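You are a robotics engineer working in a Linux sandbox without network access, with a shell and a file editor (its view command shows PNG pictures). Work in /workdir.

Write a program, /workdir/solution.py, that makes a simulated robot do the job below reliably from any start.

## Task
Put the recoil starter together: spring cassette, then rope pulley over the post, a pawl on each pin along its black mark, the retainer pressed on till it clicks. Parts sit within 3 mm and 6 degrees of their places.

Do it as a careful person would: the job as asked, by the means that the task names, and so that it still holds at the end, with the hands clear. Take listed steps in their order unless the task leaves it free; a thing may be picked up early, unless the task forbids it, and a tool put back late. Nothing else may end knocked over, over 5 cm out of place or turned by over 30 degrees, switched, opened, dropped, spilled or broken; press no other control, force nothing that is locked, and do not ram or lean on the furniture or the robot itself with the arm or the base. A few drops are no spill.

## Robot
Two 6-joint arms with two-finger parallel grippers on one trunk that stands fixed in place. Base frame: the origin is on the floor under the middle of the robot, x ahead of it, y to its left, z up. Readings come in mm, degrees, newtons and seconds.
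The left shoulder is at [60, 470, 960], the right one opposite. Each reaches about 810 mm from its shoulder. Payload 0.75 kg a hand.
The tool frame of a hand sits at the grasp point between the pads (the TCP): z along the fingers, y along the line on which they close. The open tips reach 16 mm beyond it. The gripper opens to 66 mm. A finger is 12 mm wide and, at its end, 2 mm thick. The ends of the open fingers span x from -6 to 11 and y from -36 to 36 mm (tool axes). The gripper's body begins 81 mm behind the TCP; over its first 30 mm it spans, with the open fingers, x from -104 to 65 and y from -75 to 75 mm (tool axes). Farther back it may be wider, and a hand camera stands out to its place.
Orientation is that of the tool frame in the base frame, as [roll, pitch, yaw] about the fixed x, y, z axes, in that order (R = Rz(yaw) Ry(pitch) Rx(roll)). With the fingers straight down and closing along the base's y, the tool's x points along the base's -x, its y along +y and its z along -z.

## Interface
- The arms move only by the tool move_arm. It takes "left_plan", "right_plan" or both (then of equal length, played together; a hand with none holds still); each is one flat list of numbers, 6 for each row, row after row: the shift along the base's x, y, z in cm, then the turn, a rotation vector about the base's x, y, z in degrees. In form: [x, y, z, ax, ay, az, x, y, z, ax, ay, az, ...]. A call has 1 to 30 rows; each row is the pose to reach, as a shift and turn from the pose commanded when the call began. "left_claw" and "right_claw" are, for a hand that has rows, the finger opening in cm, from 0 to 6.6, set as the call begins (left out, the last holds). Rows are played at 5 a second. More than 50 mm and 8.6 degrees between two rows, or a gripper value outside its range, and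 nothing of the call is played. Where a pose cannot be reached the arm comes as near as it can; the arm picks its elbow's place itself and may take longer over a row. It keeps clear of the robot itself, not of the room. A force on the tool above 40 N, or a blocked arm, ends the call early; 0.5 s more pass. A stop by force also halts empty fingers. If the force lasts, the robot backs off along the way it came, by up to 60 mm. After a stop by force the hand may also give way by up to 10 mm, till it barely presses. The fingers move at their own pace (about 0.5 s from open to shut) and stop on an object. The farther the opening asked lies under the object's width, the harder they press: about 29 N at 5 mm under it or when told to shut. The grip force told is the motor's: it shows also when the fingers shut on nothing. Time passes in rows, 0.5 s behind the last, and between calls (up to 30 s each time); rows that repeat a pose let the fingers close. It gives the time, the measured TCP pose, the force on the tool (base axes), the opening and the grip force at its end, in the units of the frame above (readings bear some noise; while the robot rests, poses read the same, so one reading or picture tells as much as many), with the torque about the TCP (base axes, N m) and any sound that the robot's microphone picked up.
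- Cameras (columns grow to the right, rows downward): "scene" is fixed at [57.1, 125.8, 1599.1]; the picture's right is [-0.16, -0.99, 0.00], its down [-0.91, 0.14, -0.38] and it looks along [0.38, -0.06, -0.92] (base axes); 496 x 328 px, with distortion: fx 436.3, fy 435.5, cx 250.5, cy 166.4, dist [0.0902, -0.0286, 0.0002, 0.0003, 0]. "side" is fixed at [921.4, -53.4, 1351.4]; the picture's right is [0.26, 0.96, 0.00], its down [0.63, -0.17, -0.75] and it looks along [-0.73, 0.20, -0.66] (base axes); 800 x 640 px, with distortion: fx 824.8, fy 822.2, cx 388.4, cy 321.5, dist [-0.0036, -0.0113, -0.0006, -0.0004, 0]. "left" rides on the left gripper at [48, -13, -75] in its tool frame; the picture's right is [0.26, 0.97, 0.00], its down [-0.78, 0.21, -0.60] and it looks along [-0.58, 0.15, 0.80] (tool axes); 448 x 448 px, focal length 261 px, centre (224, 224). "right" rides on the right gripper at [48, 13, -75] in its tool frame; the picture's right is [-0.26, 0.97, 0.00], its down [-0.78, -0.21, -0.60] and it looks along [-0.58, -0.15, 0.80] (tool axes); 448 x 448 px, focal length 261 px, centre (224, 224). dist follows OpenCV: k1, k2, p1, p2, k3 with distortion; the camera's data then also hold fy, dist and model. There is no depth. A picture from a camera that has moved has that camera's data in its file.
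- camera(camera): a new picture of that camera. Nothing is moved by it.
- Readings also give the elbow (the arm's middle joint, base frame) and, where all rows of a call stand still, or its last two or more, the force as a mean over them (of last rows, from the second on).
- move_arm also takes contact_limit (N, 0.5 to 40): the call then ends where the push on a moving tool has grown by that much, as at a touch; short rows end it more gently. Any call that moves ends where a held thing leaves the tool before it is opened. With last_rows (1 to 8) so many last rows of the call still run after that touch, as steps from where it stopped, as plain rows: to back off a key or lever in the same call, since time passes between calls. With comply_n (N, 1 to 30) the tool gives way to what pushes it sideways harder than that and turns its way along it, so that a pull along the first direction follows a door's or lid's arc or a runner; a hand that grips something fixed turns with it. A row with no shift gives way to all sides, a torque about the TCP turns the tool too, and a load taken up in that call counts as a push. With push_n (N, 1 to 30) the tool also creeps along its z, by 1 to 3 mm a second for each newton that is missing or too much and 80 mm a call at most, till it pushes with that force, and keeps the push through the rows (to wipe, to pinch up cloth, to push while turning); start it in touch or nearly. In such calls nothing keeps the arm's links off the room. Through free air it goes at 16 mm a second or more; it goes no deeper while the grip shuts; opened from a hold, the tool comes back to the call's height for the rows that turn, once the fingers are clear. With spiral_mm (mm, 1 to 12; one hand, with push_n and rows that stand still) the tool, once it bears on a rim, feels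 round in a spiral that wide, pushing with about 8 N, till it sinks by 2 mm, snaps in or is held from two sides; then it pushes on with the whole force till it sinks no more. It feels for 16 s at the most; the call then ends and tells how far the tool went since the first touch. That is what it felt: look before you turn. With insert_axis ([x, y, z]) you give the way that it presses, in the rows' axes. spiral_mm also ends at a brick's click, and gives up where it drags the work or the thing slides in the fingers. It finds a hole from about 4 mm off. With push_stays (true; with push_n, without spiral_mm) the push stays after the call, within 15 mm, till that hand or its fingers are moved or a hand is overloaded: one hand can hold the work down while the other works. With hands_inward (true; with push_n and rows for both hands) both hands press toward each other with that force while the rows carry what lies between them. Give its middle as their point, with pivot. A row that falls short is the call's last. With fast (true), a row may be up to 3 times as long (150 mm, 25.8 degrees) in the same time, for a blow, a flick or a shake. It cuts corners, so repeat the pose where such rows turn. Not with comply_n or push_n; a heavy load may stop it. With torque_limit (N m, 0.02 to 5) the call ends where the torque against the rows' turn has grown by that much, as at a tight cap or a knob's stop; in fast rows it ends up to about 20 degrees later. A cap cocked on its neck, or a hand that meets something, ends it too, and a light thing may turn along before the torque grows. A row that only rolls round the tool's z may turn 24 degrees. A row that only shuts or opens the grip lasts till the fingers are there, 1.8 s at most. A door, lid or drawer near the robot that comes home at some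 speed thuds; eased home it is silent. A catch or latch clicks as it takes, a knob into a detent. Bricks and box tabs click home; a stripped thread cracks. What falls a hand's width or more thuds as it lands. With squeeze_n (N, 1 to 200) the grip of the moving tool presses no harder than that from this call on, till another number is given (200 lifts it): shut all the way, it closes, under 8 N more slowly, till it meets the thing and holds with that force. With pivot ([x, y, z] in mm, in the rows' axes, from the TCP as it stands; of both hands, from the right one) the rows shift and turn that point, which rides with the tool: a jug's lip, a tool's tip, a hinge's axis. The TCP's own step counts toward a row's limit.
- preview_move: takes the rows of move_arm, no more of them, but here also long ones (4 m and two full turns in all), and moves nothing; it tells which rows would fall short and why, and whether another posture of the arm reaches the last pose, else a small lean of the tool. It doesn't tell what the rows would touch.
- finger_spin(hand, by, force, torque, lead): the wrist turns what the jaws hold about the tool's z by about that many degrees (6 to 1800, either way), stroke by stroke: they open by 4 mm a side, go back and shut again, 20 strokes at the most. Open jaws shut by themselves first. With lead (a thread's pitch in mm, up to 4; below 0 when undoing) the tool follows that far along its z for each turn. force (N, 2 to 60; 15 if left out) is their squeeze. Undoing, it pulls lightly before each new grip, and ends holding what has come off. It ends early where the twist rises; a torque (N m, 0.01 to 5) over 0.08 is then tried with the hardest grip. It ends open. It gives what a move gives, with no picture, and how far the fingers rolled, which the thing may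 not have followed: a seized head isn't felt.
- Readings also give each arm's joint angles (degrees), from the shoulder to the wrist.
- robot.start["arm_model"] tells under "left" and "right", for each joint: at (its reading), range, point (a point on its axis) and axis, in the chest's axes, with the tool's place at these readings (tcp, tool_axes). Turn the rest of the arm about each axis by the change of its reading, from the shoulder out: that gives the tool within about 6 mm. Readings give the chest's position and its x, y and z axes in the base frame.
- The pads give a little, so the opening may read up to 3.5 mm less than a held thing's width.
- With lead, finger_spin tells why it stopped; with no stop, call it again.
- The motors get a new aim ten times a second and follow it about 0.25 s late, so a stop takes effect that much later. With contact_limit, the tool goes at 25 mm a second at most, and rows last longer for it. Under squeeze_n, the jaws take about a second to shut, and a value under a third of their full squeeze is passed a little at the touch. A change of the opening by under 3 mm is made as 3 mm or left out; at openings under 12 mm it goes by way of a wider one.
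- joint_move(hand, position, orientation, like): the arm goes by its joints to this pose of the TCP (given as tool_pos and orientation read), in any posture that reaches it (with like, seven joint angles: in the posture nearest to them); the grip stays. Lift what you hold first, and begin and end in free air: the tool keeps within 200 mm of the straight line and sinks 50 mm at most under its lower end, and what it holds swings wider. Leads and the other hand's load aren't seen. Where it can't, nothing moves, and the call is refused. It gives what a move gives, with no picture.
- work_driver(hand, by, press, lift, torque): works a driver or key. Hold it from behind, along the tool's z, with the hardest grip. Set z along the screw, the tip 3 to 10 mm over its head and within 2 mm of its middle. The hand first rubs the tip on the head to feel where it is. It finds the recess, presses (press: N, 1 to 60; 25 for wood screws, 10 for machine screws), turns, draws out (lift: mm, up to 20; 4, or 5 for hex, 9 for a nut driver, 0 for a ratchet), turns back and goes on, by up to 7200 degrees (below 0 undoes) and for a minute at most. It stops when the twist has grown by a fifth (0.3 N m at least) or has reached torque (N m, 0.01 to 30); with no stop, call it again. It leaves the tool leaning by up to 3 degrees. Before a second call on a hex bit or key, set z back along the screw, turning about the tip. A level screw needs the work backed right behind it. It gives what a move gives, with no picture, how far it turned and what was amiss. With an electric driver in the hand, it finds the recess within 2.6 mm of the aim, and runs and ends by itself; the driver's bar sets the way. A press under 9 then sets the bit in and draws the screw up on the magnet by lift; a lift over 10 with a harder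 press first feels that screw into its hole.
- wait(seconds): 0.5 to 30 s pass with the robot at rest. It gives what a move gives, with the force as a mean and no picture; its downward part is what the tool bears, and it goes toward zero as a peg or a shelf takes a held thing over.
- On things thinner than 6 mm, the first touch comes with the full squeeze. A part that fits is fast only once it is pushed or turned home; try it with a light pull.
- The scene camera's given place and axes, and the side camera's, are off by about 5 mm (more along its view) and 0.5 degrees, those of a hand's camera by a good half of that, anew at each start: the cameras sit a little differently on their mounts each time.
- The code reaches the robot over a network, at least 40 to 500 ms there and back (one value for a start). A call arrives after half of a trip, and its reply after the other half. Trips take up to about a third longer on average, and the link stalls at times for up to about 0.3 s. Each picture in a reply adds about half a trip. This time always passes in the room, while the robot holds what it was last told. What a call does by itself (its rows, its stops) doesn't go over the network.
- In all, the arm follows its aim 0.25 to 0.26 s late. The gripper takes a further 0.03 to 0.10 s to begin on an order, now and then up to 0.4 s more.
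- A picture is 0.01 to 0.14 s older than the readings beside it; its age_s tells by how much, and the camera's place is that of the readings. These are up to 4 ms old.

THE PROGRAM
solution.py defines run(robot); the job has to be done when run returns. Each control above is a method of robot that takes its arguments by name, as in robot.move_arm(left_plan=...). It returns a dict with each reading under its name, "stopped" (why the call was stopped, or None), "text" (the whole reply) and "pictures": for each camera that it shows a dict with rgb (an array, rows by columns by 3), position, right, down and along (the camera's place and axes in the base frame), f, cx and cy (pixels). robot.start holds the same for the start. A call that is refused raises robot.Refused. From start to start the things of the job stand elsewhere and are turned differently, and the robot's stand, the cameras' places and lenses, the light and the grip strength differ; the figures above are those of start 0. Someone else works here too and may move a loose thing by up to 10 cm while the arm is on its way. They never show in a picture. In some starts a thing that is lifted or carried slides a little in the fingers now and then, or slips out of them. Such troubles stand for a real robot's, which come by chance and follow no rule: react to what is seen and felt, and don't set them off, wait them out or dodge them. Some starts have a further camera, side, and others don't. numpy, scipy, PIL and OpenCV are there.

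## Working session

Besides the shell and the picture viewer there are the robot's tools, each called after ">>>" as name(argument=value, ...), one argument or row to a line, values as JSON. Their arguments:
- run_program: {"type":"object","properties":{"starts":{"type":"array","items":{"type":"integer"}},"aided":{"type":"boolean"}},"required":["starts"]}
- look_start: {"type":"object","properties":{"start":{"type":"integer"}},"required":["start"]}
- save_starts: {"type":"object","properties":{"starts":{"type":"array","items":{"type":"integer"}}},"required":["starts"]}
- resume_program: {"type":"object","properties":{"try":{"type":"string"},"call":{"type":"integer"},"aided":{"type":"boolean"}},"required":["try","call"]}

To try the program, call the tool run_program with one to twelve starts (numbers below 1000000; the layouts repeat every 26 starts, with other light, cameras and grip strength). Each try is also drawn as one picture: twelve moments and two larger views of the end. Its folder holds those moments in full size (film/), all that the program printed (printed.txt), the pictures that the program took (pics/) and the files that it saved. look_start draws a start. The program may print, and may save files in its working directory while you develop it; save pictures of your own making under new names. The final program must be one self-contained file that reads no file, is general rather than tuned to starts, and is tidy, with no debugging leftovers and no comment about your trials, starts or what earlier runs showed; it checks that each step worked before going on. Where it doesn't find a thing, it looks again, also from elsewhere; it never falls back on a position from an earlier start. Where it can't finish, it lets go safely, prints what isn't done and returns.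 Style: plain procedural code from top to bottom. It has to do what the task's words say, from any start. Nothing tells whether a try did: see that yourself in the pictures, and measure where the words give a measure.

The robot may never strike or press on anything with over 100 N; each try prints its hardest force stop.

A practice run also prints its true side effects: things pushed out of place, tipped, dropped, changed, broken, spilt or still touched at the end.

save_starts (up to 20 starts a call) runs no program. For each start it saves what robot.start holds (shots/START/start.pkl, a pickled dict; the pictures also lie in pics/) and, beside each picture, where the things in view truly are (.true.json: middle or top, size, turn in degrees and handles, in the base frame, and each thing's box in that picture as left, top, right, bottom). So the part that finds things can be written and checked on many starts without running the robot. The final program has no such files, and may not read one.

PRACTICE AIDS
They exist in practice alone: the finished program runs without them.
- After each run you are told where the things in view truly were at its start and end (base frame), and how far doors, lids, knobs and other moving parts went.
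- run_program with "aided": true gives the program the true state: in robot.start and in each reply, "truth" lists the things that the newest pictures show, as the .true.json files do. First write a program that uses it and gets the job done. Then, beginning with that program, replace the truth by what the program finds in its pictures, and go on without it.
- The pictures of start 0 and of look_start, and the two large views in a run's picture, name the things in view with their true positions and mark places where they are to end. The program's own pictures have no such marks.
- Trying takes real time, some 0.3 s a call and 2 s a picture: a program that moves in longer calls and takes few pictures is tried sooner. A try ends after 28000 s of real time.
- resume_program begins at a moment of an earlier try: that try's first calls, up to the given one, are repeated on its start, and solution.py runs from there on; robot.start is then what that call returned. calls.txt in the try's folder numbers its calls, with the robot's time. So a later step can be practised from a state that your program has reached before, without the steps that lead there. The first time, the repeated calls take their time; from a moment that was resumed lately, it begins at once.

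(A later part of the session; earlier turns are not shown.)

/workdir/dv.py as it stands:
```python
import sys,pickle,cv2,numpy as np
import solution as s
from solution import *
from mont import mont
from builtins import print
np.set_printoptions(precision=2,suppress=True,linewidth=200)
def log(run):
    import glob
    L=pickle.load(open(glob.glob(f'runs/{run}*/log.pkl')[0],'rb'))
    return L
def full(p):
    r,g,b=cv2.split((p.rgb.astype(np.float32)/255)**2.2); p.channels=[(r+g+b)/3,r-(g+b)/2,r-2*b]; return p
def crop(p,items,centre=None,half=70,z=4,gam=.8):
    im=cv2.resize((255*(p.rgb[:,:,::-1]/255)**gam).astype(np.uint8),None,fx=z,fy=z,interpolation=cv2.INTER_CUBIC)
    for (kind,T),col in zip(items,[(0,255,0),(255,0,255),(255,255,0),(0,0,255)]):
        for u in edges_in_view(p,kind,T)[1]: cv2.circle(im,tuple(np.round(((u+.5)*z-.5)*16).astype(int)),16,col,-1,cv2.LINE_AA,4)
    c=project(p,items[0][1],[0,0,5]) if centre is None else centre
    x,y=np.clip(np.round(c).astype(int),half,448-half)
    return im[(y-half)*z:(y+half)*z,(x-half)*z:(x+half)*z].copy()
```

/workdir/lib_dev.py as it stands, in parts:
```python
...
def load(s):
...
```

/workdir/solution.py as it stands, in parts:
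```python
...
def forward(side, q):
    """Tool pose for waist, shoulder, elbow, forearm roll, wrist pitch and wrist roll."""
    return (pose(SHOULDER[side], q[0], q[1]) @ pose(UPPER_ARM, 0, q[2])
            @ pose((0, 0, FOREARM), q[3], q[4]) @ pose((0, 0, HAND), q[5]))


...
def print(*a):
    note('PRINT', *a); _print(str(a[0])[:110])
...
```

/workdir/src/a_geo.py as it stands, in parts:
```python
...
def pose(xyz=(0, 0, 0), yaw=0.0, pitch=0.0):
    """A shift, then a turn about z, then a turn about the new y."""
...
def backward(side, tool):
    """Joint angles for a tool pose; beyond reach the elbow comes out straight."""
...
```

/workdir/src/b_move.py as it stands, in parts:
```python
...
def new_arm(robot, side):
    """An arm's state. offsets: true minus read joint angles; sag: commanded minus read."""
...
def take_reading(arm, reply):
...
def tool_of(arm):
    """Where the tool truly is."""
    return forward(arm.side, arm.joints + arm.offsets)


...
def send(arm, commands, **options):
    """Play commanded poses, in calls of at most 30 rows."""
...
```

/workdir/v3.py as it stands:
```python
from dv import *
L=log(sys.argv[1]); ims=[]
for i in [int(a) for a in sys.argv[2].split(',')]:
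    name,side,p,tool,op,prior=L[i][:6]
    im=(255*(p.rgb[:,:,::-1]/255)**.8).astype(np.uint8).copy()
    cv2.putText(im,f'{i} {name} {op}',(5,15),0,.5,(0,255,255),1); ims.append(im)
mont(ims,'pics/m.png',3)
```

View /workdir/runs/021_start55/film.png

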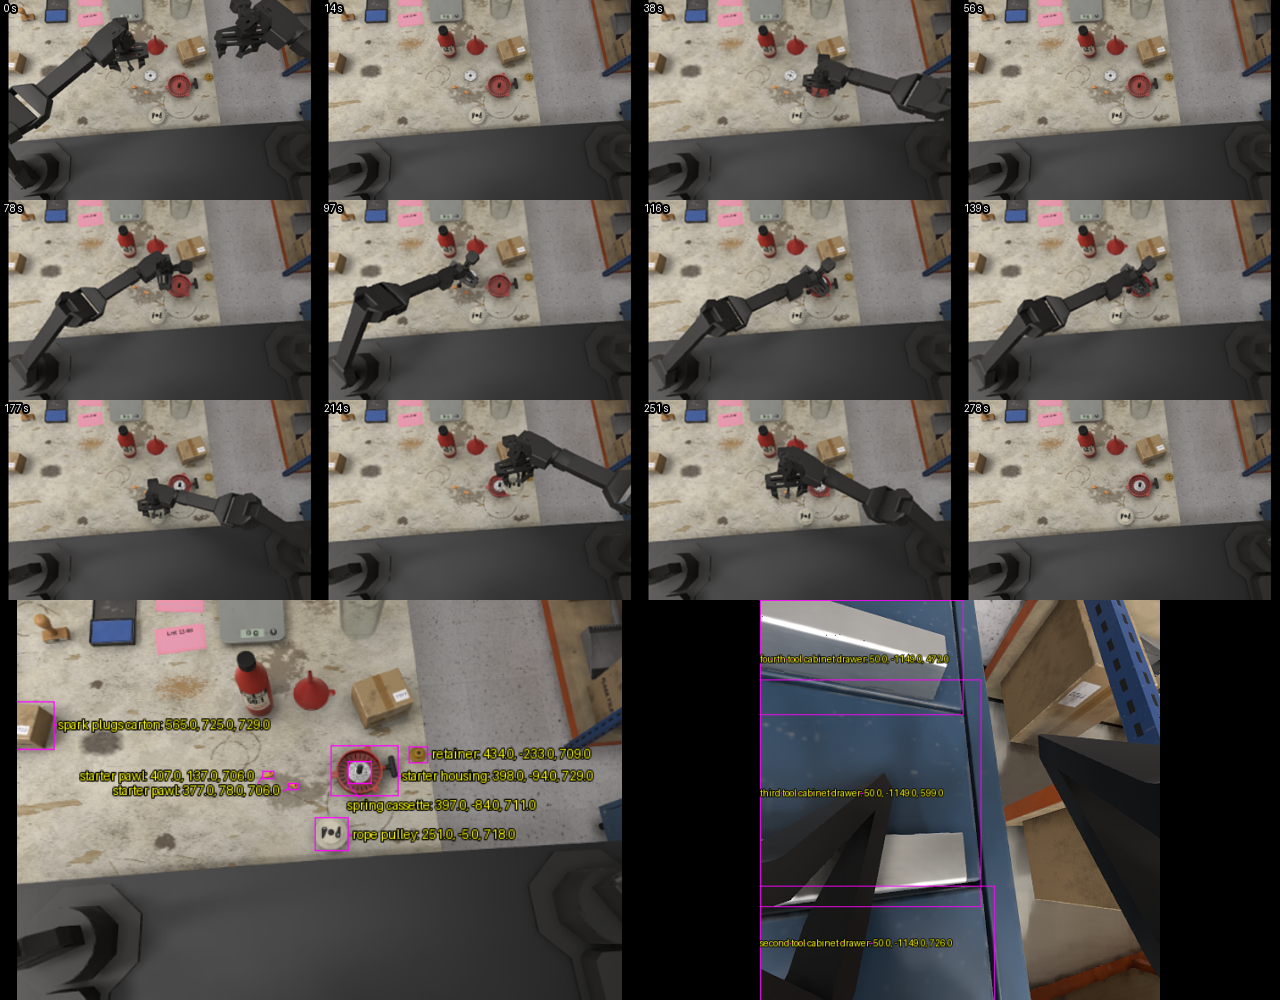

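```bash
cd /workdir && cat > t_p.py <<'E'
import pickle,numpy as np,sys,glob
from solution import *
from builtins import print
np.set_printoptions(precision=1,suppress=True,linewidth=220,sign=' ')
M=pickle.load(open(glob.glob(f'runs/{sys.argv[1]}*/moves.pkl')[0],'rb'))
for k,(side,start,path,way,cmd,q,free) in enumerate(M):
    if len(path)>8:
        P=np.array([forward(side,p)[:3,3] for p in path])
        print(k,side,len(path),'from',forward(side,start)[:3,3],'to',P[-1],'got',forward(side,q)[:3,3],'box',P.min(0),P.max(0),'q',q)
E
python t_p.py 021_start55; tail -15 runs/021_start55/calls.txt; python v3.py 021_start55 20 2>&1 | tail -1
```

```text
0 left 33 from [ 400.4  117.2  959.9] to [  380.   580.  1080.] got [  381.6   578.5  1080.1] box [ 380.   117.2  964.5] [  400.4   580.   1080. ] q [19.4 -2.9 89.6 -1.3 94.5 19. ]
1 right 23 from [ 396.9 -229.5 1020.1] to [ 380. -580. 1080.] got [ 381.5 -579.4 1078.2] box [ 380.  -580.  1028.9] [ 396.9 -229.5 1080. ] q [-19.3  -3.   90.1   0.8  94.  -18.9]
2 right 39 from [ 381.5 -579.4 1078.2] to [ 340.5 -144.4  832. ] got [ 338.6 -147.3  832.8] box [ 340.5 -577.6  832. ] [ 381.3 -144.4 1078.2] q [49.3 30.8 90.9 -0.2 68.  -0.3]
3 right 21 from [ 338.6 -147.3  832.8] to [ 427.4 -139.7  800.9] got [ 426.3 -140.4  799.7] box [ 339.1 -151.7  800.9] [ 427.6 -139.7  835.1] q [ 46.8  43.   75.8 -13.   67.6 -63.3]
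4 right 35 from [ 426.3 -140.4  799.7] to [341.5 -68.2 797.3] got [340.5 -69.8 798.4] box [ 341.5 -140.4  797.3] [426.1 -68.2 799.7] q [ 53.3  41.3  78.5   4.4  64.5  67.2]
5 right 20 from [340.5 -69.8 798.4] to [ 371.1 -118.2  789.2] got [ 371.2 -118.8  787.2] box [ 340.6 -118.2  789.2] [371.2 -70.1 800.1] q [49.2 43.8 76.8 -1.9 70.9  1.8]
6 right 42 from [ 371.2 -118.8  787.2] to [ 372.8 -589.8 1078.9] got [ 377.3 -591.2 1084.1] box [ 369.3 -589.8  790. ] [ 372.8 -118.4 1079.2] q [-19.1  -2.8  88.8  -3.1  95.4 -16.7]
7 left 44 from [  381.6   578.5  1080.1] to [350.  -1. 832.] got [ 349.8    1.8  829. ] box [307.7  -1.  832. ] [  381.3   576.9  1080.1] q [-58.3  59.1  38.1   0.3  92.9   0.4]
8 left 12 from [ 349.8    1.8  829. ] to [299.4 -46.  812.9] got [299.4 -48.2 814.7] box [299.4 -46.  812.9] [ 348.1    0.3  829.6] q [-66.   53.2  51.8   2.2  73.6 -41.1]
9 left 23 from [299.4 -48.2 814.7] to [399.8 -23.7 793.7] got [399.  -22.7 792.8] box [300.2 -47.9 793.7] [399.9 -23.6 814.8] q [-53.5  57.8  47.4  -6.2  68.3  46.8]
10 left 12 from [399.  -22.7 792.8] to [353.4 -10.4 803.3] got [354.6 -11.7 805.5] box [353.4 -22.7 797.8] [399.1 -10.4 803.3] q [-59.   51.7  56.6   1.5  69.6   4.8]
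11 left 11 from [354.6 -11.7 805.5] to [ 423.7  101.9  779.9] got [ 422.7  103.2  779.2] box [357.5  -7.2 779.9] [ 423.8  101.9  805.5] q [-46.1  52.5  61.    2.1  76.2   3.9]
12 left 10 from [ 422.3  103.6  778.3] to [ 456.9   53.8  780.3] got [ 455.7   51.6  782.4] box [ 423.2   53.8  778.3] [ 456.9  102.4  780.3] q [-46.9  42.7  83.6   1.7  27.8   2.8]
13 left 11 from [ 455.7   51.6  782.4] to [ 456.8   53.6  742.6] got [ 454.2   55.4  739.5] box [ 455.8   51.7  742.6] [ 456.9   53.7  781. ] q [-46.8  47.6  83.9   2.6  23.2   2.2]
18 left 12 from [ 458.7   53.5  719.2] to [ 459.2   53.9  780.4] got [ 461.2   50.2  781.9] box [ 458.7   53.5  720.2] [ 459.2   53.9  780.4] q [-46.8  43.1  83.4   3.1  26.3   1.1]
19 left 12 from [ 461.2   50.2  781.9] to [394.2 -81.8 783.6] got [393.7 -77.2 777.8] box [394.2 -81.8 783.6] [ 461.4   50.3  798.6] q [-60.   55.3  59.3   6.9  39.5  -4.7]
41 left 11 from [393.2 -83.3 721.5] to [393.6 -83.1 778.6] got [393.3 -86.2 782.3] box [393.2 -83.3 722.7] [393.6 -83.1 778.6] q [-59.9  55.2  59.3   4.3  37.1  -2.5]
42 left 21 from [393.3 -86.1 782.4] to [ 293.    87.1  780.5] got [ 297.1   84.5  788.8] box [292.8 -85.5 780.4] [ 392.2   87.1  782.4] q [-59.1  34.3  93.9   2.   52.2  69.8]
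43 left 49 from [ 297.1   84.5  788.8] to [  380.9   586.7  1079.4] got [  386.    589.4  1075.1] box [ 297.1   84.5  791.6] [  380.9   586.7  1079.4] q [18.8 -3.  90.8  2.4 91.2 22.6]
44 right 46 from [ 378.9 -593.9 1084.6] to [ 268.    25.4  791.4] got [ 266.1   20.7  787.4] box [ 241.1 -592.4  791.4] [  378.5    25.4  1084.9] q [ 64.3  54.7  55.2   8.   78.9  60.1]
45 right 11 from [ 266.1   20.7  787.4] to [ 267.9   31.4  750.8] got [ 267.3   30.9  750.2] box [ 266.2   21.2  750.8] [ 268.    31.5  786.2] q [ 63.9  61.3  49.6   9.9  78.3  58. ]
50 right 12 from [ 268.6   33.3  728.1] to [ 269.1   33.5  793. ] got [ 269.    35.6  791.1] box [ 268.6   33.3  729.2] [ 269.1   33.5  793. ] q [ 63.9  57.5  49.   10.1  81.5  58.6]
51 right 24 from [ 269.    35.6  791.1] to [399.1 -88.4 795. ] got [398.9 -89.  796.1] box [269.1 -88.4 795. ] [ 399.1   35.7  810.3] q [ 51.4  53.9  55.9  -7.8  85.1 -24.5]
52 right 43 from [399.  -89.2 795.7] to [ 372.8 -589.8 1078.9] got [ 386.9 -347.7 1064. ] box [ 358.  -589.8  798.4] [ 398.7  -89.6 1080.4] q [ 24.8   5.4  83.6  -7.8 102.4 -14.1]
53 right 33 from [ 386.9 -347.7 1064. ] to [ 269.2   31.6  791.8] got [ 456.8 -162.5 1034.7] box [ 246.6 -345.3  791.8] [  385.8    31.6  1064. ] q [  35.6   42.8   29.4    6.1  116.8   20.7]
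54 right 69 from [ 456.8 -162.5 1034.7] to [ 268.8   31.3  736. ] got [241.2 -22.  776.1] box [ 268.8 -162.4  736. ] [  456.7    31.3  1034.5] q [ 62.7  45.3  76.9  14.   66.7  58.7]
73 right 9 from [ 261.4    7.9  729.6] to [ 262.     8.   777.4] got [ 268.2   10.9  774.1] box [ 261.4    7.9  731. ] [ 262.     8.   777.4] q [ 62.7  51.7  63.8  10.9  70.7  54.7]
75 right 47 from [ 269.    12.   774.3] to [ 372.8 -589.8 1078.9] got [ 284.  -420.4  939.7] box [ 254.9 -589.8  776.9] [  372.8    11.7  1079. ] q [ 18.8 -13.  128.8  -7.6  73.8  19.9]
125 245.9 s move_arm
126 247.2 s move_arm
127 248.3 s move_arm
128 250.9 s move_arm
129 255.4 s move_arm
130 255.7 s camera
131 256.0 s camera
132 263.0 s move_arm
133 264.3 s move_arm
134 267.5 s move_arm
135 271.1 s move_arm
136 272.9 s move_arm
137 274.6 s move_arm
138 276.2 s move_arm
139 278.3 s move_arm
```

```bash
cd /workdir && grep -vE '^(mount|    z| survey|view|  \[)' runs/021_start57/notes.txt | cut -c1-200
```

```text
INSTALL cassette call 0
 clutter bottle [522. 388.] 1.64
 clutter funnel [624. 306.] 0.76
 clutter carton [696. 152.] 1.76
 clutter carton [412. 548.] 0.2
  housing q 0.87 [11.95 11.96 -1.07  2.95  0.08 -1.99]
  housing q 0.93 [ 1.3   0.03  0.66  0.08 -0.62  0.17]
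  housing q 0.93 [ 0.66 -0.45 -0.42  0.01 -0.15 -0.  ]
  housing q 0.9 [ 0.28 -0.    0.23 -0.    0.    0.02]
 clutter bottle [526. 378.] 1.64
 clutter funnel [628. 294.] 0.75
 clutter carton [698. 142.] 1.76
 clutter carton [414. 558.] 0.21
  sight cassette [412. 288.] 0.95 [416.48 288.35 699.73] -0.0
PLAN cassette 1.23 left tilt 10 w 54.4 seat [0. 0.] [-28.11  33.72 116.2    9.6   20.04 -19.7 ]
  over 0.94 [-0.33  0.61 -0.06  0.1   0.15  0.  ] 0.65
  over 0.91 [-0.44 -0.   -0.16  0.17 -0.03  0.  ] 0.49
  grip at [-0.48 -0.16 -0.39 -0.09  0.1  -0.19]
  width 54.6
  held 0.88 [ 0.44  0.37  0.15  0.37 -0.06  0.  ] loose 0.88 [ 0.44  0.37  0.16  0.38 -0.06  0.  ]
  held 0.94 [ 0.42  0.38  0.1   0.34 -0.07  0.  ] loose 0.94 [ 0.42  0.38  0.11  0.35 -0.07  0.  ]
  housing q 0.93 [ 0.29  0.33 -0.07  0.08 -0.    0.01]
  held 0.95 [ 0.39  0.38  0.13  0.36 -0.06  0.  ] loose 0.96 [ 0.39  0.38  0.13  0.37 -0.06  0.01]
  housing q 0.92 [-0.02  0.09  0.19  0.16 -0.08 -0.07]
  lined [ -0.03   0.29 -46.29   0.28   0.19  -0.07]
  LOWERED cassette -0.1
  housing q 0.92 [ 1.11  0.06 -0.46  0.11  0.01  0.68]
  CHECK cassette 0.84 [ 0.42 -0.05  0.49  0.01  0.1   0.  ]
INSTALL pulley call 66
  sight pulley [338. 164.] 0.93 [338.11 163.25 700.47] 12.5
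PLAN pulley 1.57 left tilt 10 w 52.0 seat [0. 0.] [-45.27  33.32 112.2   -8.97  26.08  42.01]
  over 0.92 [-0.46  1.32 -0.11 -0.02  0.06 -0.1 ] 1.35
  over 0.83 [-0.18 -0.59  0.66 -0.34  0.06  0.08] 2.01
  grip at [ 0.83  0.24  0.6  -0.22  0.13  0.1 ]
  width 52.9
  held 0.72 [ 0.44  0.23 -0.41 -0.26 -0.2  -0.41] loose 0.72 [ 0.44  0.22 -0.42 -0.28 -0.22 -0.41]
  held 0.82 [ 0.47  0.24 -0.44 -0.39 -0.28 -0.44] loose 0.81 [ 0.49  0.22 -0.45 -0.42 -0.33 -0.44]
  housing q 0.9 [-0.61  0.02  0.56  0.05 -0.06 -0.04]
  held 0.83 [ 0.46  0.25 -0.44 -0.36 -0.25 -0.44] loose 0.82 [ 0.46  0.24 -0.45 -0.38 -0.26 -0.45]
  housing q 0.84 [ 0.19  0.21 -0.1   0.12 -0.08  0.04]
  lined [  0.01  -0.16 -34.79  -0.98   0.17  -0.03]
  LOWERED pulley 0.51
  housing q 0.85 [ 2.39  1.07 -0.2   0.13  0.01  0.77]
  CHECK pulley 0.84 [-0.36 -0.47  0.67 -0.18 -0.29 -0.18]
INSTALL pawl call 117
  sight pawl [542. -36.] 0.88 [540.58 -35.79 698.95] -23.62
 direct inf relay 7.01 easiest 0.99
PLAN pawl 7.01 right tilt 30 w 10.5 relay [460.   0.] [ 47.94  65.21  52.72 -28.27  41.41  56.8 ]
  housing q 0.82 [-2.03  5.94 -1.73 -0.99 -1.28  3.09]
  housing q 0.78 [-1.59  0.46  1.8   0.42  0.48  0.  ]
  housing q 0.8 [ 1.54  1.01 -0.63 -0.12 -1.16 -0.36]
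  housing q 0.82 [-0.04 -0.08  0.33  0.02  0.08  0.06]
  over 1.0 [ 4.35 20.19 -0.77 -0.15  0.14  2.31] 0.59
  over 0.94 [ 0.03 -0.39  0.29  0.03  0.21  0.04] 0.87
  grip at [-2.28 -2.75 -3.46 -0.82  1.03 -0.46]
  width 10.9
  held 0.18 [ 0.42 -0.29  0.17  0.01 -0.08  1.48] loose 0.97 [ 3.4   1.11  3.27 -2.44 -0.2   4.41]
  sight pawl [454.  -8.] 1.0 [450.74  -9.54 699.28] -1.41
PLAN pawl 3.83 left tilt 20 w 10.5 seat [-17.   0.] [-55.31  63.59  52.3   20.74  50.18 -53.48]
  over 1.0 [ 0.17  0.39 -0.05 -0.01  0.13  0.06] 0.21
  over 1.0 [ 0.15 -0.52  1.07  0.   -0.15 -0.05] 1.29
  grip at [-1.14  1.07 -2.05  0.23  0.09 -0.06]
  width 10.7
  held 0.7 [-0.35  0.56  0.13  0.24  0.44  0.41] loose 1.0 [ -0.69   0.69   0.45   1.2    0.53 -12.54]
  held 1.0 [ 0.1   0.02 -0.13 -0.19  0.33 -0.28] loose 1.0 [ 0.1  -0.05 -0.14 -0.68  0.39 -0.26]
  housing q 0.87 [  3.19 -16.8    1.48  -0.04   0.11  -1.18]
  by pawl []
  pulley q 0.86 [-0.2   0.34  0.53 -0.15 -0.29 -0.02]
  pulley off [ 0.79 -0.1 ] []
  held 0.89 [ 0.19  0.01 -0.13 -0.09  0.02 -0.04] loose 0.88 [ 0.62  0.03 -0.5  -0.63 -0.27 -0.12]
  housing q 0.84 [ 0.29 -0.37  0.33 -0.01  0.02 -0.03]
  by pawl []
  pulley q 0.84 [-0.05  0.24  0.5  -0.06 -0.19  0.15]
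  pulley off [0.79 0.01] []
  lined [ -0.35  -0.2  -11.8   -0.14   0.67  -0.12]
  LOWERED pawl 9.39
  held 0.91 [ 0.17 -0.   -0.12 -0.07  0.09 -0.21] loose 0.88 [ 0.3   0.   -0.24 -0.22  0.02 -0.23]
  housing q 0.85 [-0.22 -0.05  0.12  0.02  0.13  0.1 ]
  by pawl []
  pulley q 0.83 [-0.07  0.37  0.45  0.08 -0.31  0.31]
  pulley off [ 0.73 -0.01] []
  held 0.84 [ 0.35  0.04 -0.26 -0.15  0.08 -0.14] loose 0.86 [ 0.81  0.05 -0.67 -0.83 -0.22 -0.19]
  housing q 0.87 [ 0.03  0.28  0.11  0.03  0.04 -0.06]
  by pawl []
  pulley q 0.86 [-0.06  0.26  0.41  0.1  -0.36 -0.01]
  pulley off [ 0.78 -0.02] []
  lined [ -0.29   0.34 -13.15   0.24   0.02  -0.16]
  LOWERED pawl 8.98
  held 0.89 [ 0.15 -0.02 -0.11 -0.21  0.22 -0.14] loose 0.89 [ 0.13 -0.1  -0.1  -0.8   0.26 -0.12]
  housing q 0.86 [ 0.12 -0.03 -0.65  0.04  0.04  0.  ]
  by pawl []
  pulley q 0.85 [-0.04  0.3   0.5   0.02 -0.32  0.09]
  pulley off [0.78 0.02] []
  held 0.88 [ 0.29  0.08 -0.25 -0.09  0.15 -0.22] loose 0.88 [ 0.49  0.08 -0.42 -0.38  0.03 -0.23]
  housing q 0.88 [ 0.18 -0.21  0.46  0.05  0.1   0.02]
  by pawl []
  pulley q 0.83 [-0.08  0.35  0.53 -0.01 -0.24 -0.02]
  pulley off [0.74 0.06] []
  lined [ -0.34  -0.18 -13.68  -0.34   0.14  -0.13]
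  LOWERED pawl 0.05
  housing q 0.85 [-1.42  0.92 -0.18 -0.04  0.14  0.65]
  by pawl []
  pulley q 0.75 [-0.48  1.02  0.52 -0.11 -0.29  0.68]
  pulley off [ 0.28 -0.67] []
  CHECK pawl 0.94 [ 0.43 -0.58 -0.31 -0.25 -0.09 -2.87]
INSTALL pawl call 214
  sight pawl [554. -90.] 0.99 [564.12 -90.01 698.17] 158.16
 direct inf relay 5.65 easiest 1.0
PLAN pawl 5.65 right tilt -30 w 10.5 relay [380. 120.] [  45.43   65.92   52.    -34.26   50.74 -105.93]
  over 0.75 [-2.69 -0.33 -0.46 -0.13 -0.05  0.07] 0.12
  over 0.88 [-0.18  0.01 -0.49 -0.46  0.1  -0.76] -0.37
  grip at [-0.85 -2.27 -2.98 -0.28  1.45 -0.55]
  width 10.7
  held 0.7 [ 0.66  0.78  0.56  0.88 -0.35  0.02] loose 0.76 [ 0.97  0.85  2.59 -0.39 -1.05  0.26]
  sight pawl [360. 110.] 1.0 [367.8  113.45 699.38] -138.59
PLAN pawl 1.73 left tilt 5 w 10.5 seat [17.  0.] [-51.07  44.96  89.46  10.1   44.65 -87.31]
  over 0.81 [-0.34 -1.82 -0.35 -0.15 -0.14 -0.16] 0.02
  over 0.83 [ 0.38 -0.15  0.14  0.09 -0.01 -0.02] 0.16
  grip at [-0.49 -1.    1.62 -0.18  0.26  0.31]
  width 10.7
  held 0.9 [-0.21 -0.65  0.33 -0.23  0.03 -1.02] loose 0.93 [ 0.21 -0.64  0.8  -0.3  -0.65 -0.97]
  held 0.96 [-0.1  -0.63  0.33 -0.12  0.06 -1.3 ] loose 0.96 [ 0.06 -0.71  0.54 -0.77 -0.13 -0.98]
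  housing q 0.8 [-0.93  0.12 -0.13  0.16 -0.    0.06]
  pawl on pin 0.84 [ 0.2  -0.16 -0.47 -0.17 -0.04 -0.41]
  by pawl [0.9]
  pulley q 0.78 [ 0.02  0.14  0.62 -0.09 -0.02 -1.04]
  pulley off [ 0.34 -0.65] [array([ 0.13, -0.63])]
  held 0.96 [-0.1  -0.66  0.31 -0.16 -0.08 -1.18] loose 1.0 [ 0.01 -0.79  0.5  -1.2   0.03 -0.67]
  housing q 0.82 [ 0.31 -0.1  -0.27 -0.    0.01 -0.11]
  pawl on pin 0.81 [ 0.27 -0.19 -0.5  -0.15 -0.05  0.17]
  by pawl [0.9]
  pulley q 0.79 [-0.01  0.35  0.8  -0.03 -0.1  -0.9 ]
  pulley off [ 0.36 -0.71] [array([ 0.17, -0.61])]
  lined [  0.04  -0.58 -13.09  -0.11  -0.21  -0.22]
  LOWERED pawl -0.14
  housing q 0.85 [ 0.64 -1.77 -0.07  0.04  0.06  1.93]
  pawl on pin 0.79 [ 0.22  1.75 -0.38 -0.15  0.05 -2.16]
  by pawl [0.48]
  pulley q 0.88 [ 1.58  0.18  0.67 -0.67 -0.06  0.13]
  pulley off [-0.63  0.49] [array([ 0.13, -0.28])]
  CHECK pawl 0.78 [-0.53 -0.56 -0.34 -0.04  0.32  0.21]
INSTALL retainer call 285
  housing q 0.79 [ 1.46 -0.49  0.52 -0.03 -0.18 -0.  ]
  pawl on pin 0.9 [ 0.04 -0.03 -0.02 -0.13  0.17 -0.41]
  pawl on pin 0.99 [ 0.04 -0.01  0.03 -0.17  0.05 -0.08]
  by pawl [ 0.8  -0.86]
  pulley q 0.75 [ 0.14 -0.06  0.72 -0.44  0.27 -0.41]
  by pawl [0.34 0.47]
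  pulley off [-0.45  0.72] [array([-0.09, -0.34]), array([-0.08, -0.46])]
  MARKS 2 [-7.77 -2.15]
  housing q 0.9 [-0.59 -0.89  0.04 -0.13  0.05 -0.14]
  pawl on pin 0.8 [-0.3  -0.03 -0.33 -0.11  0.07  0.7 ]
  pawl on pin 0.0 [ 0.  0.  0.  0.  0. -0.]
  by pawl [-0.74]
  pulley q 0.89 [-0.11 -0.06  0.73  0.31 -0.    0.77]
  pulley off [-0.37  0.63] [array([-0.3 , -0.16])]
  housing q 0.91 [ 0.07  0.04  0.02 -0.09  0.06 -0.04]
  pawl on pin 0.97 [-0.23 -0.18 -0.58 -0.43  0.14 -0.09]
  pawl on pin 0.0 [0. 0. 0. 0. 0. 0.]
  by pawl [-1.03]
  pulley q 0.87 [ 0.07 -0.04  0.68  0.29 -0.04  1.03]
  pulley off [-0.38  0.66] [array([-0.37, -0.2 ])]
  housing q 0.89 [-0.13 -0.01  0.01 -0.12  0.08  0.03]
  pawl on pin 1.0 [-0.11 -0.17 -0.32 -0.39  0.06 -0.02]
  pawl on pin 0.0 [ 0. -0.  0.  0.  0. -0.]
  by pawl [-1.05]
  pulley q 0.8 [ 0.   -0.05  0.77  0.25 -0.1   1.12]
  pulley off [-0.38  0.59] [array([-0.35, -0.2 ])]
  pinch at [ 0.03 -0.26  1.41 -0.31  0.17  0.26]
  housing q 0.83 [ 6.36 -9.4  -0.54 -0.02  0.07  1.67]
  pawl on pin 0.54 [ 1.27 -1.35  0.16 -0.05  0.09 36.09]
  pawl on pin 0.99 [ 0.82  1.31  0.08 -0.24  0.01  0.68]
  by pawl [1.96]
  pulley q 0.71 [-0.99  0.    0.69 -0.33  0.21  0.  ]
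  pulley off [ 0.45 -0.23] [array([ 0.2 , -0.17])]
  MARKS 1 [-7.29 -3.43]
  pawl on pin 0.86 [ 0.23 -0.54  0.03 -0.08  0.03 44.61]
  housing q 0.88 [-0.57  0.47 -0.   -0.08  0.1   0.16]
  pawl on pin 0.91 [ 0.15 -0.04 -0.19  0.01 -0.   -0.4 ]
  pawl on pin 0.88 [-0.06  0.01  0.02 -0.23  0.03 -0.42]
  by pawl [1.19 0.53]
  pulley q 0.77 [-0.17  0.18  0.64 -0.28 -0.08 -1.68]
  by pawl [1.87 1.49]
  pulley off [ 0.53 -0.28] [array([-0.01, -0.32]), array([-0.09, -0.17])]
  MARKS 2 [43.34 -4.71]
  housing q 0.89 [ 0.74 -1.3   0.53 -0.17  0.07 -0.09]
  pawl on pin 0.98 [-0.28  0.05 -0.34  0.28  0.1   0.81]
  pawl on pin 0.0 [ 0. -0.  0.  0.  0. -0.]
  by pawl [-0.16]
  pulley q 0.93 [-0.02  0.    0.72  0.24 -0.08 -1.16]
  pulley off [ 0.58 -0.35] [array([ 0.27, -0.45])]
  housing q 0.86 [-0.1  -1.15 -0.24 -0.1   0.05  0.02]
  pawl on pin 1.0 [ 0.21 -0.05 -0.05 -0.06 -0.01 -0.23]
  pawl on pin 0.0 [-0.  0.  0.  0.  0. -0.]
  by pawl [1.69]
  pulley q 0.92 [ 0.16 -0.11  0.59  0.26  0.12 -1.79]
  pulley off [ 0.6  -0.11] [array([ 0.3 , -0.47])]
  housing q 0.86 [ 0.82 -1.41  0.59 -0.17 -0.02 -0.01]
  pawl on pin 0.92 [-0.51  0.74 -0.31  0.06  0.13 -4.05]
  pawl on pin 0.0 [-0.  0.  0.  0.  0. -0.]
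  by pawl [-1.43]
  pulley q 0.9 [0.3  1.05 0.73 0.37 0.17 2.85]
  pulley off [-0.43 -0.37] [array([-0.01, -0.71])]
  pinch at [ 0.1   0.27 -1.26 -0.18 -0.87 -0.07]
  housing q 0.81 [  7.86 -11.99  -0.91  -0.08   0.25   2.94]
  pawl on pin 0.82 [ 2.54 -3.18 -0.21  0.    0.01 13.55]
  pawl on pin 1.0 [ 3.43  0.7   0.13 -0.21 -0.   -2.56]
  by pawl [13.07 11.26]
  pulley q 0.75 [-0.29 -0.04  0.68 -0.21  0.17 -1.09]
  by pawl [1.22 1.05]
  pulley off [ 0.13 -0.55] [array([-0.08, -0.48]), array([0.01, 0.17])]
  MARKS 2 [ 41.22 -19.49]
  housing q 0.81 [-2.2  17.47 -0.49 -0.2   0.36  1.75]
  pawl on pin 0.91 [ 0.76 -0.51 -0.37  0.12 -0.28  0.72]
  pawl on pin 0.91 [-0.83 -0.72 -0.3  -0.21 -0.07 -0.5 ]
  by pawl [ 1.04 -1.66]
  pulley q 0.85 [-0.22  0.34  0.54  0.16 -0.28 -0.43]
  by pawl [0.78 0.1 ]
  pulley off [ 0.33 -0.33] [array([ 0.01, -0.45]), array([-0.11, -0.04])]
  housing q 0.73 [ 0.66 20.15  0.02 -0.06  0.33  1.53]
  pawl on pin 0.95 [ 0.22 -0.13 -0.08  0.04 -0.14 -0.22]
  pawl on pin 0.87 [-0.71 -0.72 -0.31 -0.24  0.14  0.93]
  by pawl [ 0.64 -1.18]
  pulley q 0.77 [-0.15  0.56  0.54  0.14 -0.28  0.1 ]
  by pawl [ 0.42 -0.61]
  pulley off [ 0.34 -0.18] [array([ 0.05, -0.53]), array([-0.18, -0.12])]
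  housing q 0.74 [-1.27 10.73  0.18 -0.09  0.4  -0.19]
  pawl on pin 0.88 [ 1.15 -0.09 -0.33  0.17 -0.08 -1.5 ]
  pawl on pin 0.68 [ 0.54 -0.89 -0.01 -0.03 -0.09  2.91]
  by pawl [0.57 0.9 ]
  pulley q 0.8 [ 0.16  0.94  0.53  0.18 -0.29 -0.05]
  by pawl [ 0.21 -0.1 ]
  pulley off [-0.08  0.08] [array([-0.04, -0.44]), array([-0.17, -0.57])]
  pinch at [ 24.99   1.8  -25.75  -0.44  -0.03  -0.06]
  housing q 0.9 [ -1.81 -10.55  -1.14  -0.19   0.13   0.93]
  pawl on pin 0.97 [  0.38  -0.32  -0.23  -0.     0.16 -21.36]
  pawl on pin 0.95 [ 2.03  0.83  0.13 -0.08  0.02  3.1 ]
  by pawl [1.14 6.47]
  pulley q 0.88 [ 0.11  0.87  0.29 -0.17 -0.08  0.45]
  by pawl [-0.82 -0.12]
  pulley off [-0.67 -0.34] [array([-0.23, -0.57]), array([0.12, 0.09])]
  MARKS 2 [ 14.89 -17.01]
  housing q 0.84 [  0.67 -17.82   2.2   -0.24  -0.13  -1.34]
  pawl on pin 1.0 [-0.23 -0.17  0.24  0.09  0.    0.27]
  pawl on pin 0.95 [ 0.29  0.41 -0.43  0.34 -0.11  0.32]
  by pawl [-0.84  1.19]
  pulley q 0.77 [-0.1   0.08  0.88  0.12  0.27  0.38]
  by pawl [-0.98  0.17]
  pulley off [-0.57 -0.59] [array([-0.33, -0.7 ]), array([0.19, 0.09])]
  housing q 0.87 [ 0.94 -0.46  0.06 -0.14 -0.15 -0.04]
  pawl on pin 1.0 [ 0.11  0.09  0.08  0.17 -0.08 -0.  ]
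  pawl on pin 1.0 [-0.    0.11 -0.54  0.56 -0.15  0.12]
  by pawl [-0.4   0.36]
  pulley q 0.77 [ 0.1  -0.08  0.81 -0.03  0.3   0.55]
  by pawl [-0.99 -0.11]
  pulley off [-0.57 -0.57] [array([-0.28, -0.65]), array([0.14, 0.04])]
  housing q 0.82 [-0.19  0.03 -0.38 -0.07 -0.08  0.04]
  pawl on pin 1.0 [ 0.03  0.12 -0.04  0.08 -0.1  -0.1 ]
  pawl on pin 1.0 [ 0.01  0.   -0.35  0.54 -0.17  0.03]
  by pawl [-0.57  0.27]
  pulley q 0.79 [ 0.2  -0.11  0.7   0.1   0.15  0.47]
  by pawl [-1.25  0.33]
  pulley off [-0.56 -0.44] [array([-0.37, -0.58]), array([ 0.23, -0.04])]
  pinch at [-0.54  0.21  1.41 -0.42 -0.01  0.32]
  housing q 0.84 [-0.78  0.94 -0.46  0.01  0.04  0.06]
  pawl on pin 0.88 [ 0.08  0.09  0.12  0.02 -0.05 -0.26]
  pawl on pin 0.96 [-0.99  0.19 -0.53  0.14  0.1  20.15]
  by pawl [-0.53 -1.63]
  pulley q 0.86 [ 0.13  0.21  0.48 -0.43  0.43  2.71]
  by pawl [-1.52 -3.93]
  pulley off [-0.76 -0.52] [array([ 0.22, -0.78]), array([-0.31,  0.22])]
  MARKS 2 [15.89  4.7 ]
PRINT Trouble: no free way for the left arm.
INSTALL retainer call 415
  housing q 0.84 [ 0.01 -0.09 -0.06 -0.05  0.03 -0.  ]
  pawl on pin 0.93 [-0.02  0.21  0.29 -0.03 -0.05 -0.23]
  pawl on pin 0.97 [-0.25  0.33 -0.39  0.22  0.15 -0.12]
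  by pawl [ 1.22 -1.63]
  pulley q 0.84 [ 0.26  0.15  0.84 -0.1   0.39  3.26]
  by pawl [-2.28 -4.23]
  pulley off [-0.72 -0.38] [array([ 0.13, -0.82]), array([-0.22,  0.34])]
  MARKS 2 [15.85  4.77]
PRINT Trouble: no free way for the left arm.
INSTALL retainer call 420
  housing q 0.81 [-0.06  0.02  0.03 -0.05  0.11 -0.  ]
  pawl on pin 0.9 [ 0.    0.15  0.23 -0.09 -0.02  0.17]
  pawl on pin 0.97 [-0.14  0.2  -0.47  0.24  0.05 -0.07]
  by pawl [ 1.06 -0.84]
  pulley q 0.81 [ 0.03  0.2   0.62 -0.26  0.41  2.86]
  by pawl [-1.7  -4.02]
  pulley off [-0.72 -0.47] [array([ 0.2 , -0.77]), array([-0.3 ,  0.24])]
  MARKS 2 [15.92  4.59]
PRINT Trouble: no free way for the left arm.
PRINT Not done: retainer
real 1093.98 cpu 26.22
```

```bash
cd /workdir && sed -n 96,112p runs/021_start55/calls.txt; cat runs/021_start55/printed.txt | head; python - <<'E'
import pickle,numpy as np
from solution import *
from builtins import print
np.set_printoptions(precision=1,suppress=True,linewidth=220,sign=' ')
M=pickle.load(open('runs/021_start55/moves.pkl','rb'))
for k in (51,52,53):
    side,start,path,way,cmd,q,free=M[k]
    print(k,'cmd',cmd,'q',q)
    if k==52:
        for p in path[::3]: print('   ',p,forward(side,p)[:3,3])
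E
cat v3.py; cat v1.py
```

```text
96 200.6 s move_arm
97 200.8 s camera
98 201.2 s camera
99 205.4 s move_arm
100 206.8 s move_arm
101 213.5 s move_arm
102 220.2 s move_arm
103 222.8 s move_arm
104 223.9 s move_arm
105 225.0 s move_arm
106 225.9 s move_arm
107 226.8 s move_arm
108 227.8 s move_arm
109 228.8 s move_arm
110 229.7 s move_arm
111 230.6 s move_arm
112 231.5 s move_arm
Trouble: the housing is not where it was.
Trouble: the right arm was stopped: stopped in row 22 (right hand): the force on the tool passed its limit at 
Trouble: the right arm was stopped: stopped in row 14 (right hand): the force on the tool passed its limit at 
Trouble: the right arm was stopped: stopped in row 5 (right hand): the arm was blocked (hand on something outs
Trouble: the right arm was stopped: stopped in row 4 (right hand): the arm was blocked (hand on something outs
Trouble: the right arm was stopped: stopped in row 5 (right hand): the arm was blocked (hand on something outs
Not done: pulley, pawl, pawl, retainer
51 cmd [ 51.5  54.4  55.3  -9.   85.  -24. ] q [ 51.4  53.9  55.9  -7.8  85.1 -24.5]
52 cmd [-18.8  -3.3  89.7  -4.5  93.9 -16.1] q [ 24.8   5.4  83.6  -7.8 102.4 -14.1]
    [ 51.4  53.5  56.1  -7.9  85.2 -24.6] [398.7 -89.6 798.4]
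    [ 51.4  48.7  57.7  -7.8  88.4 -24.9] [394.4 -95.  837.4]
    [ 51.4  41.4  57.1  -7.9  96.3 -25.5] [ 386.3 -105.   910.3]
    [ 51.4  36.4  50.3  -8.1 108.1 -26.5] [ 376.8 -116.   992.6]
    [ 51.4  36.2  38.1  -8.5 120.4 -27.6] [ 368.8 -124.2 1056.4]
    [ 51.4  38.1  29.9  -8.9 126.7 -28.3] [ 365.6 -127.  1080.4]
    [ 50.3  32.9  39.2  -8.1 122.4 -26.3] [ 364.6 -140.7 1080.3]
    [ 46.8  22.8  55.7  -6.6 115.  -22. ] [ 361.7 -179.4 1080.2]
    [ 40.4  12.   71.6  -5.2 108.2 -17.2] [ 358.8 -238.3 1079.9]
    [ 30.5   2.2  84.2  -4.3 103.1 -13.9] [ 358.  -311.1 1079.6]
    [ 17.4  -4.6  92.1  -3.9  99.6 -13.2] [ 360.1 -390.3 1079.5]
    [  3.   -7.3  94.9  -3.8  97.2 -14.5] [ 364.2 -467.  1079.3]
    [ -9.   -6.6  94.1  -3.6  95.4 -16. ] [ 368.5 -531.4 1079.1]
    [-16.5  -4.7  92.   -3.4  94.3 -16.5] [ 371.7 -574.6 1079. ]
    [-19.   -3.8  91.   -3.3  94.  -16.6] [ 372.8 -589.8 1078.9]
53 cmd [ 20.7  48.3  56.   13.3  73.2  57.4] q [  35.6   42.8   29.4    6.1  116.8   20.7]
from dv import *
L=log(sys.argv[1]); ims=[]
for i in [int(a) for a in sys.argv[2].split(',')]:
    name,side,p,tool,op,prior=L[i][:6]
    im=(255*(p.rgb[:,:,::-1]/255)**.8).astype(np.uint8).copy()
    cv2.putText(im,f'{i} {name} {op}',(5,15),0,.5,(0,255,255),1); ims.append(im)
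mont(ims,'pics/m.png',3)
from dv import *
L=log(sys.argv[1]); idx=[int(a) for a in sys.argv[2].split(',')]
half=int(sys.argv[3]) if len(sys.argv)>3 else 70; z=int(sys.argv[4]) if len(sys.argv)>4 else 3
ims=[]
for i in idx:
    name,side,p,tool,op,prior=L[i][:6]; p=full(p)
    kind=name.split('_')[-1]
    c=project(p,tool,FINGERTIP)
    im=crop(p,[(kind,tool@prior)] if prior is not None else [],centre=c,half=half,z=z)
    cv2.putText(im,f'{i} {name} {op}',(5,15),0,.5,(0,255,255),1); ims.append(im)
mont(ims,'pics/m.png',4 if half*z<=180 else 3)
```

```bash
cd /workdir && sed -n 90,96p runs/021_start55/calls.txt; cat > src/x_exp5.py <<'E'

BENCH_HEIGHT = 702.0
def prepare(raw): return SimpleNamespace(camera=np.eye(4))
def note(*a): pass
note.moves = []
def run(robot):
    np.set_printoptions(precision=1, suppress=True, linewidth=200)
    out = open('exp.txt', 'w')
    arm = new_arm(robot, 'right')
    def show(tag):
        r = arm.reply
        out.write(f"--- {tag}: cmd {backward('right', arm.command)} {arm.command[:3,3]} q {arm.joints} {tool_of(arm)[:3,3]} stopped={r['stopped']} keys={[k for k in r if not k.startswith(('left','right'))]}\n")
        out.write('\n'.join(l for l in r['text'].split('\n') if not l.startswith(('left', 'right', 'chest'))) + '\n'); out.flush()
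    def js(q, n):
        a = backward('right', arm.command)
        send(arm, [forward('right', a + (np.array(q) - a) * (k + 1) / n) for k in range(n)])
    js((30, 20, 60, 0, 100, 0), 25); show('base')
    js((30, 20, 60, 0, 135, 0), 10); show('pitch 135')
    js((30, 20, 60, 0, 100, 0), 10); show('back')
    js((30, 20, 60, 0, 135, 0), 10); js((20, 20, 60, 0, 100, 0), 10); show('through')
    a = arm.command
    send(arm, [pose((15 * k, 5 * k, 0)) @ a for k in range(1, 15)]); show('far')
    send(arm, [pose((15 * k, 5 * k, 0)) @ a for k in range(14, -1, -1)]); show('back')
    send(arm, [pose((15 * k, 5 * k, 0)) @ a for k in list(range(1, 15)) + list(range(14, -1, -1))]); show('there and back')
    js((51.4, 41.4, 57.1, -7.9, 96.3, -25.5), 25); show('pre')
    for q in [(51.4, 36.4, 50.3, -8.1, 108.1, -26.5), (51.4, 36.2, 38.1, -8.5, 120.4, -27.6), (51.4, 38.1, 29.9, -8.9, 126.7, -28.3), (50.3, 32.9, 39.2, -8.1, 122.4, -26.3), (46.8, 22.8, 55.7, -6.6, 115, -22)]:
        js(q, 3); show(str(q))
    r = arm.reply
    arm.reply = robot.joint_move(hand='right', position=[400, -300, 1000], orientation=[180, 0, 180]); take_reading(arm, arm.reply); show('joint_move')
    send(arm, [arm.command] * 2); show('still')
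E
cat src/a_geo.py src/b_move.py src/x_exp5.py > solution.py
```

```text
90 185.6 s move_arm
91 185.8 s camera
92 191.6 s move_arm
93 191.8 s camera
94 193.5 s move_arm
95 197.3 s move_arm
96 200.6 s move_arm
```

>>> run_program(
  starts=[1],
)

```text
start 1: the program ran to its end; ended at 41 s after 16 calls; force stops 0; side effects: none; picture: runs/022_start1/film.png
truly, at the start (base frame, mm): starter housing middle [491.0, -20.0, 729.0], turned -82.0 degrees; spring cassette middle [531.0, 141.0, 707.0], turned 132.0 degrees; rope pulley middle [427.0, 139.0, 718.0], turned 180.0 degrees; starter pawl middle [506.0, -179.0, 706.0], turned 163.0 degrees; starter pawl middle [326.0, -109.0, 706.0], turned -139.0 degrees; retainer middle [427.0, -149.0, 709.0], turned 8.0 degrees; fuel bottle cap middle [700.0, 150.0, 886.0], turned -90.0 degrees; fuel bottle middle [700.0, 150.0, 797.0], turned -90.0 degrees; hose clips carton middle [665.0, -155.0, 737.0], turned -76.0 degrees; funnel middle [720.0, 10.0, 752.0], turned -90.0 degrees
truly, at the end (base frame, mm): starter housing middle [491.0, -20.0, 729.0], turned -82.0 degrees; spring cassette middle [531.0, 141.0, 707.0], turned 132.0 degrees; rope pulley middle [427.0, 139.0, 718.0], turned 180.0 degrees; starter pawl middle [506.0, -179.0, 706.0], turned 163.0 degrees; starter pawl middle [326.0, -109.0, 706.0], turned -139.0 degrees; retainer middle [427.0, -149.0, 709.0], turned 8.0 degrees; fuel bottle cap middle [700.0, 150.0, 886.0], turned -90.0 degrees; fuel bottle middle [700.0, 150.0, 797.0], turned -90.0 degrees; hose clips carton middle [665.0, -155.0, 737.0], turned -76.0 degrees; funnel middle [720.0, 10.0, 752.0], turned -90.0 degrees
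```

```bash
cd /workdir && cut -c1-330 runs/022_start1/exp.txt; cat runs/022_start1/calls.txt
```

```text
--- base: cmd [ 30.  20.  60.  -0. 100.  -0.] [ 453.2 -243.  1073.9] q [ 30.1  20.5  59.2   0.8 100.7   0.2] [ 451.9 -239.7 1073.6] stopped=None keys=['stopped', 'text', 'time', 'chest position', 'chest axes', 'pictures']
time: 5.6
--- pitch 135: cmd [ 30.  20.  60.   0. 135.  -0.] [ 354.  -300.3 1110.1] q [ 29.9  21.   58.1   1.1 123.5   0.3] [ 388.7 -277.5 1091.3] stopped=None keys=['stopped', 'text', 'time', 'chest position', 'chest axes', 'pictures']
time: 7.7
--- back: cmd [ 30.  20.  60.  -0. 100.  -0.] [ 453.2 -243.  1073.9] q [29.9 19.8 65.3  0.8 85.5  0. ] [ 482.9 -224.  1050.5] stopped=None keys=['stopped', 'text', 'time', 'chest position', 'chest axes', 'pictures']
time: 10.3
--- through: cmd [ 20.  20.  60.   0. 100.  -0.] [ 486.6 -314.7 1073.9] q [20.7 19.7 65.7  0.8 85.2  0.2] [ 516.4 -294.8 1049.2] stopped=None keys=['stopped', 'text', 'time', 'chest position', 'chest axes', 'pictures']
time: 15.5
--- far: cmd [ 19.5  53.9  11.2   0.  114.9  -0.5] [ 696.6 -244.7 1073.9] q [ 20.5  46.5  18.3   0.7 104.6   0.1] [ 590.1 -269.5 1054.8] stopped=None keys=['stopped', 'text', 'time', 'chest position', 'chest axes', 'pictures']
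time: 17.3
--- back: cmd [ 20.  20.  60.   0. 100.  -0.] [ 486.6 -314.7 1073.9] q [ 21.   -9.  101.3   0.7  77.3   1. ] [ 383.7 -342.9 1057.3] stopped=None keys=['stopped', 'text', 'time', 'chest position', 'chest axes', 'pictures']
time: 20.9
--- there and back: cmd [ 20.  20.  60.   0. 100.  -0.] [ 486.6 -314.7 1073.9] q [ 21.   -9.1 101.5   0.7  77.2   0.9] [ 383.3 -343.3 1056.8] stopped=None keys=['stopped', 'text', 'time', 'chest position', 'chest axes', 'pictures']
time: 27.2
--- pre: cmd [ 51.4  41.4  57.1  -7.9  96.3 -25.5] [ 386.4 -104.8  910.1] q [ 57.4  18.2  98.3  -1.6  69.7 -18.3] [ 278.2 -138.2  893.8] stopped=None keys=['stopped', 'text', 'time', 'chest position', 'chest axes', 'pictures']
time: 32.8
--- (51.4, 36.4, 50.3, -8.1, 108.1, -26.5): cmd [ 51.4  36.4  50.3  -8.1 108.1 -26.5] [ 376.8 -116.   992.2] q [ 57.6  11.9  93.   -1.6  82.4 -18.3] [ 270.8 -148.1  966.5] stopped=None keys=['stopped', 'text', 'time', 'chest position', 'chest axes', 'pictures']
time: 33.9
--- (51.4, 36.2, 38.1, -8.5, 120.4, -27.6): cmd [ 51.4  36.2  38.1  -8.5 120.4 -27.6] [ 368.7 -124.2 1056.8] q [ 58.    8.1  85.5  -1.3  93.5 -17.9] [ 263.  -153.5 1031.3] stopped=None keys=['stopped', 'text', 'time', 'chest position', 'chest axes', 'pictures']
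time: 35.1
--- (51.4, 38.1, 29.9, -8.9, 126.7, -28.3): cmd [ 51.4  38.1  29.9  -8.9 126.7 -28.3] [ 365.6 -126.9 1080.3] q [ 58.    7.4  81.9  -1.2  97.9 -17.4] [ 261.1 -156.3 1055.4] stopped=None keys=['stopped', 'text', 'time', 'chest position', 'chest axes', 'pictures']
time: 36.2
--- (50.3, 32.9, 39.2, -8.1, 122.4, -26.3): cmd [ 50.3  32.9  39.2  -8.1 122.4 -26.3] [ 364.4 -140.6 1080. ] q [ 57.6   5.   83.9  -1.2  97.3 -16.3] [ 258.7 -165.1 1061. ] stopped=None keys=['stopped', 'text', 'time', 'chest position', 'chest axes', 'pictures']
time: 37.4
--- (46.8, 22.8, 55.7, -6.6, 115, -22): cmd [ 46.8  22.8  55.7  -6.6 115.  -22. ] [ 361.5 -179.3 1080.3] q [ 54.2  -2.5  92.4  -1.   94.7 -13. ] [ 255.8 -203.8 1063.8] stopped=None keys=['stopped', 'text', 'time', 'chest position', 'chest axes', 'pictures']
time: 38.6
--- joint_move: cmd [ 46.8  22.8  55.7  -6.6 115.  -22. ] [ 361.5 -179.3 1080.3] q [26.8  5.3 95.6 -0.3 79.9 26.3] [ 398.7 -300.2  996.8] stopped=None keys=['stopped', 'text', 'time', 'chest position', 'chest axes', 'pictures']
time: 39.9
--- still: cmd [ 46.8  22.8  55.7  -6.6 115.  -22. ] [ 361.5 -179.3 1080.3] q [26.8  5.3 95.6 -0.3 79.8 26.4] [ 398.7 -300.2  996.4] stopped=None keys=['stopped', 'text', 'time', 'chest position', 'chest axes', 'pictures']
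time: 40.8
1 5.6 s move_arm
2 7.7 s move_arm
3 10.3 s move_arm
4 12.9 s move_arm
5 15.5 s move_arm
6 17.3 s move_arm
7 20.9 s move_arm
8 27.2 s move_arm
9 32.8 s move_arm
10 33.9 s move_arm
11 35.1 s move_arm
12 36.2 s move_arm
13 37.4 s move_arm
14 38.6 s move_arm
15 39.9 s joint_move
16 40.8 s move_arm
```

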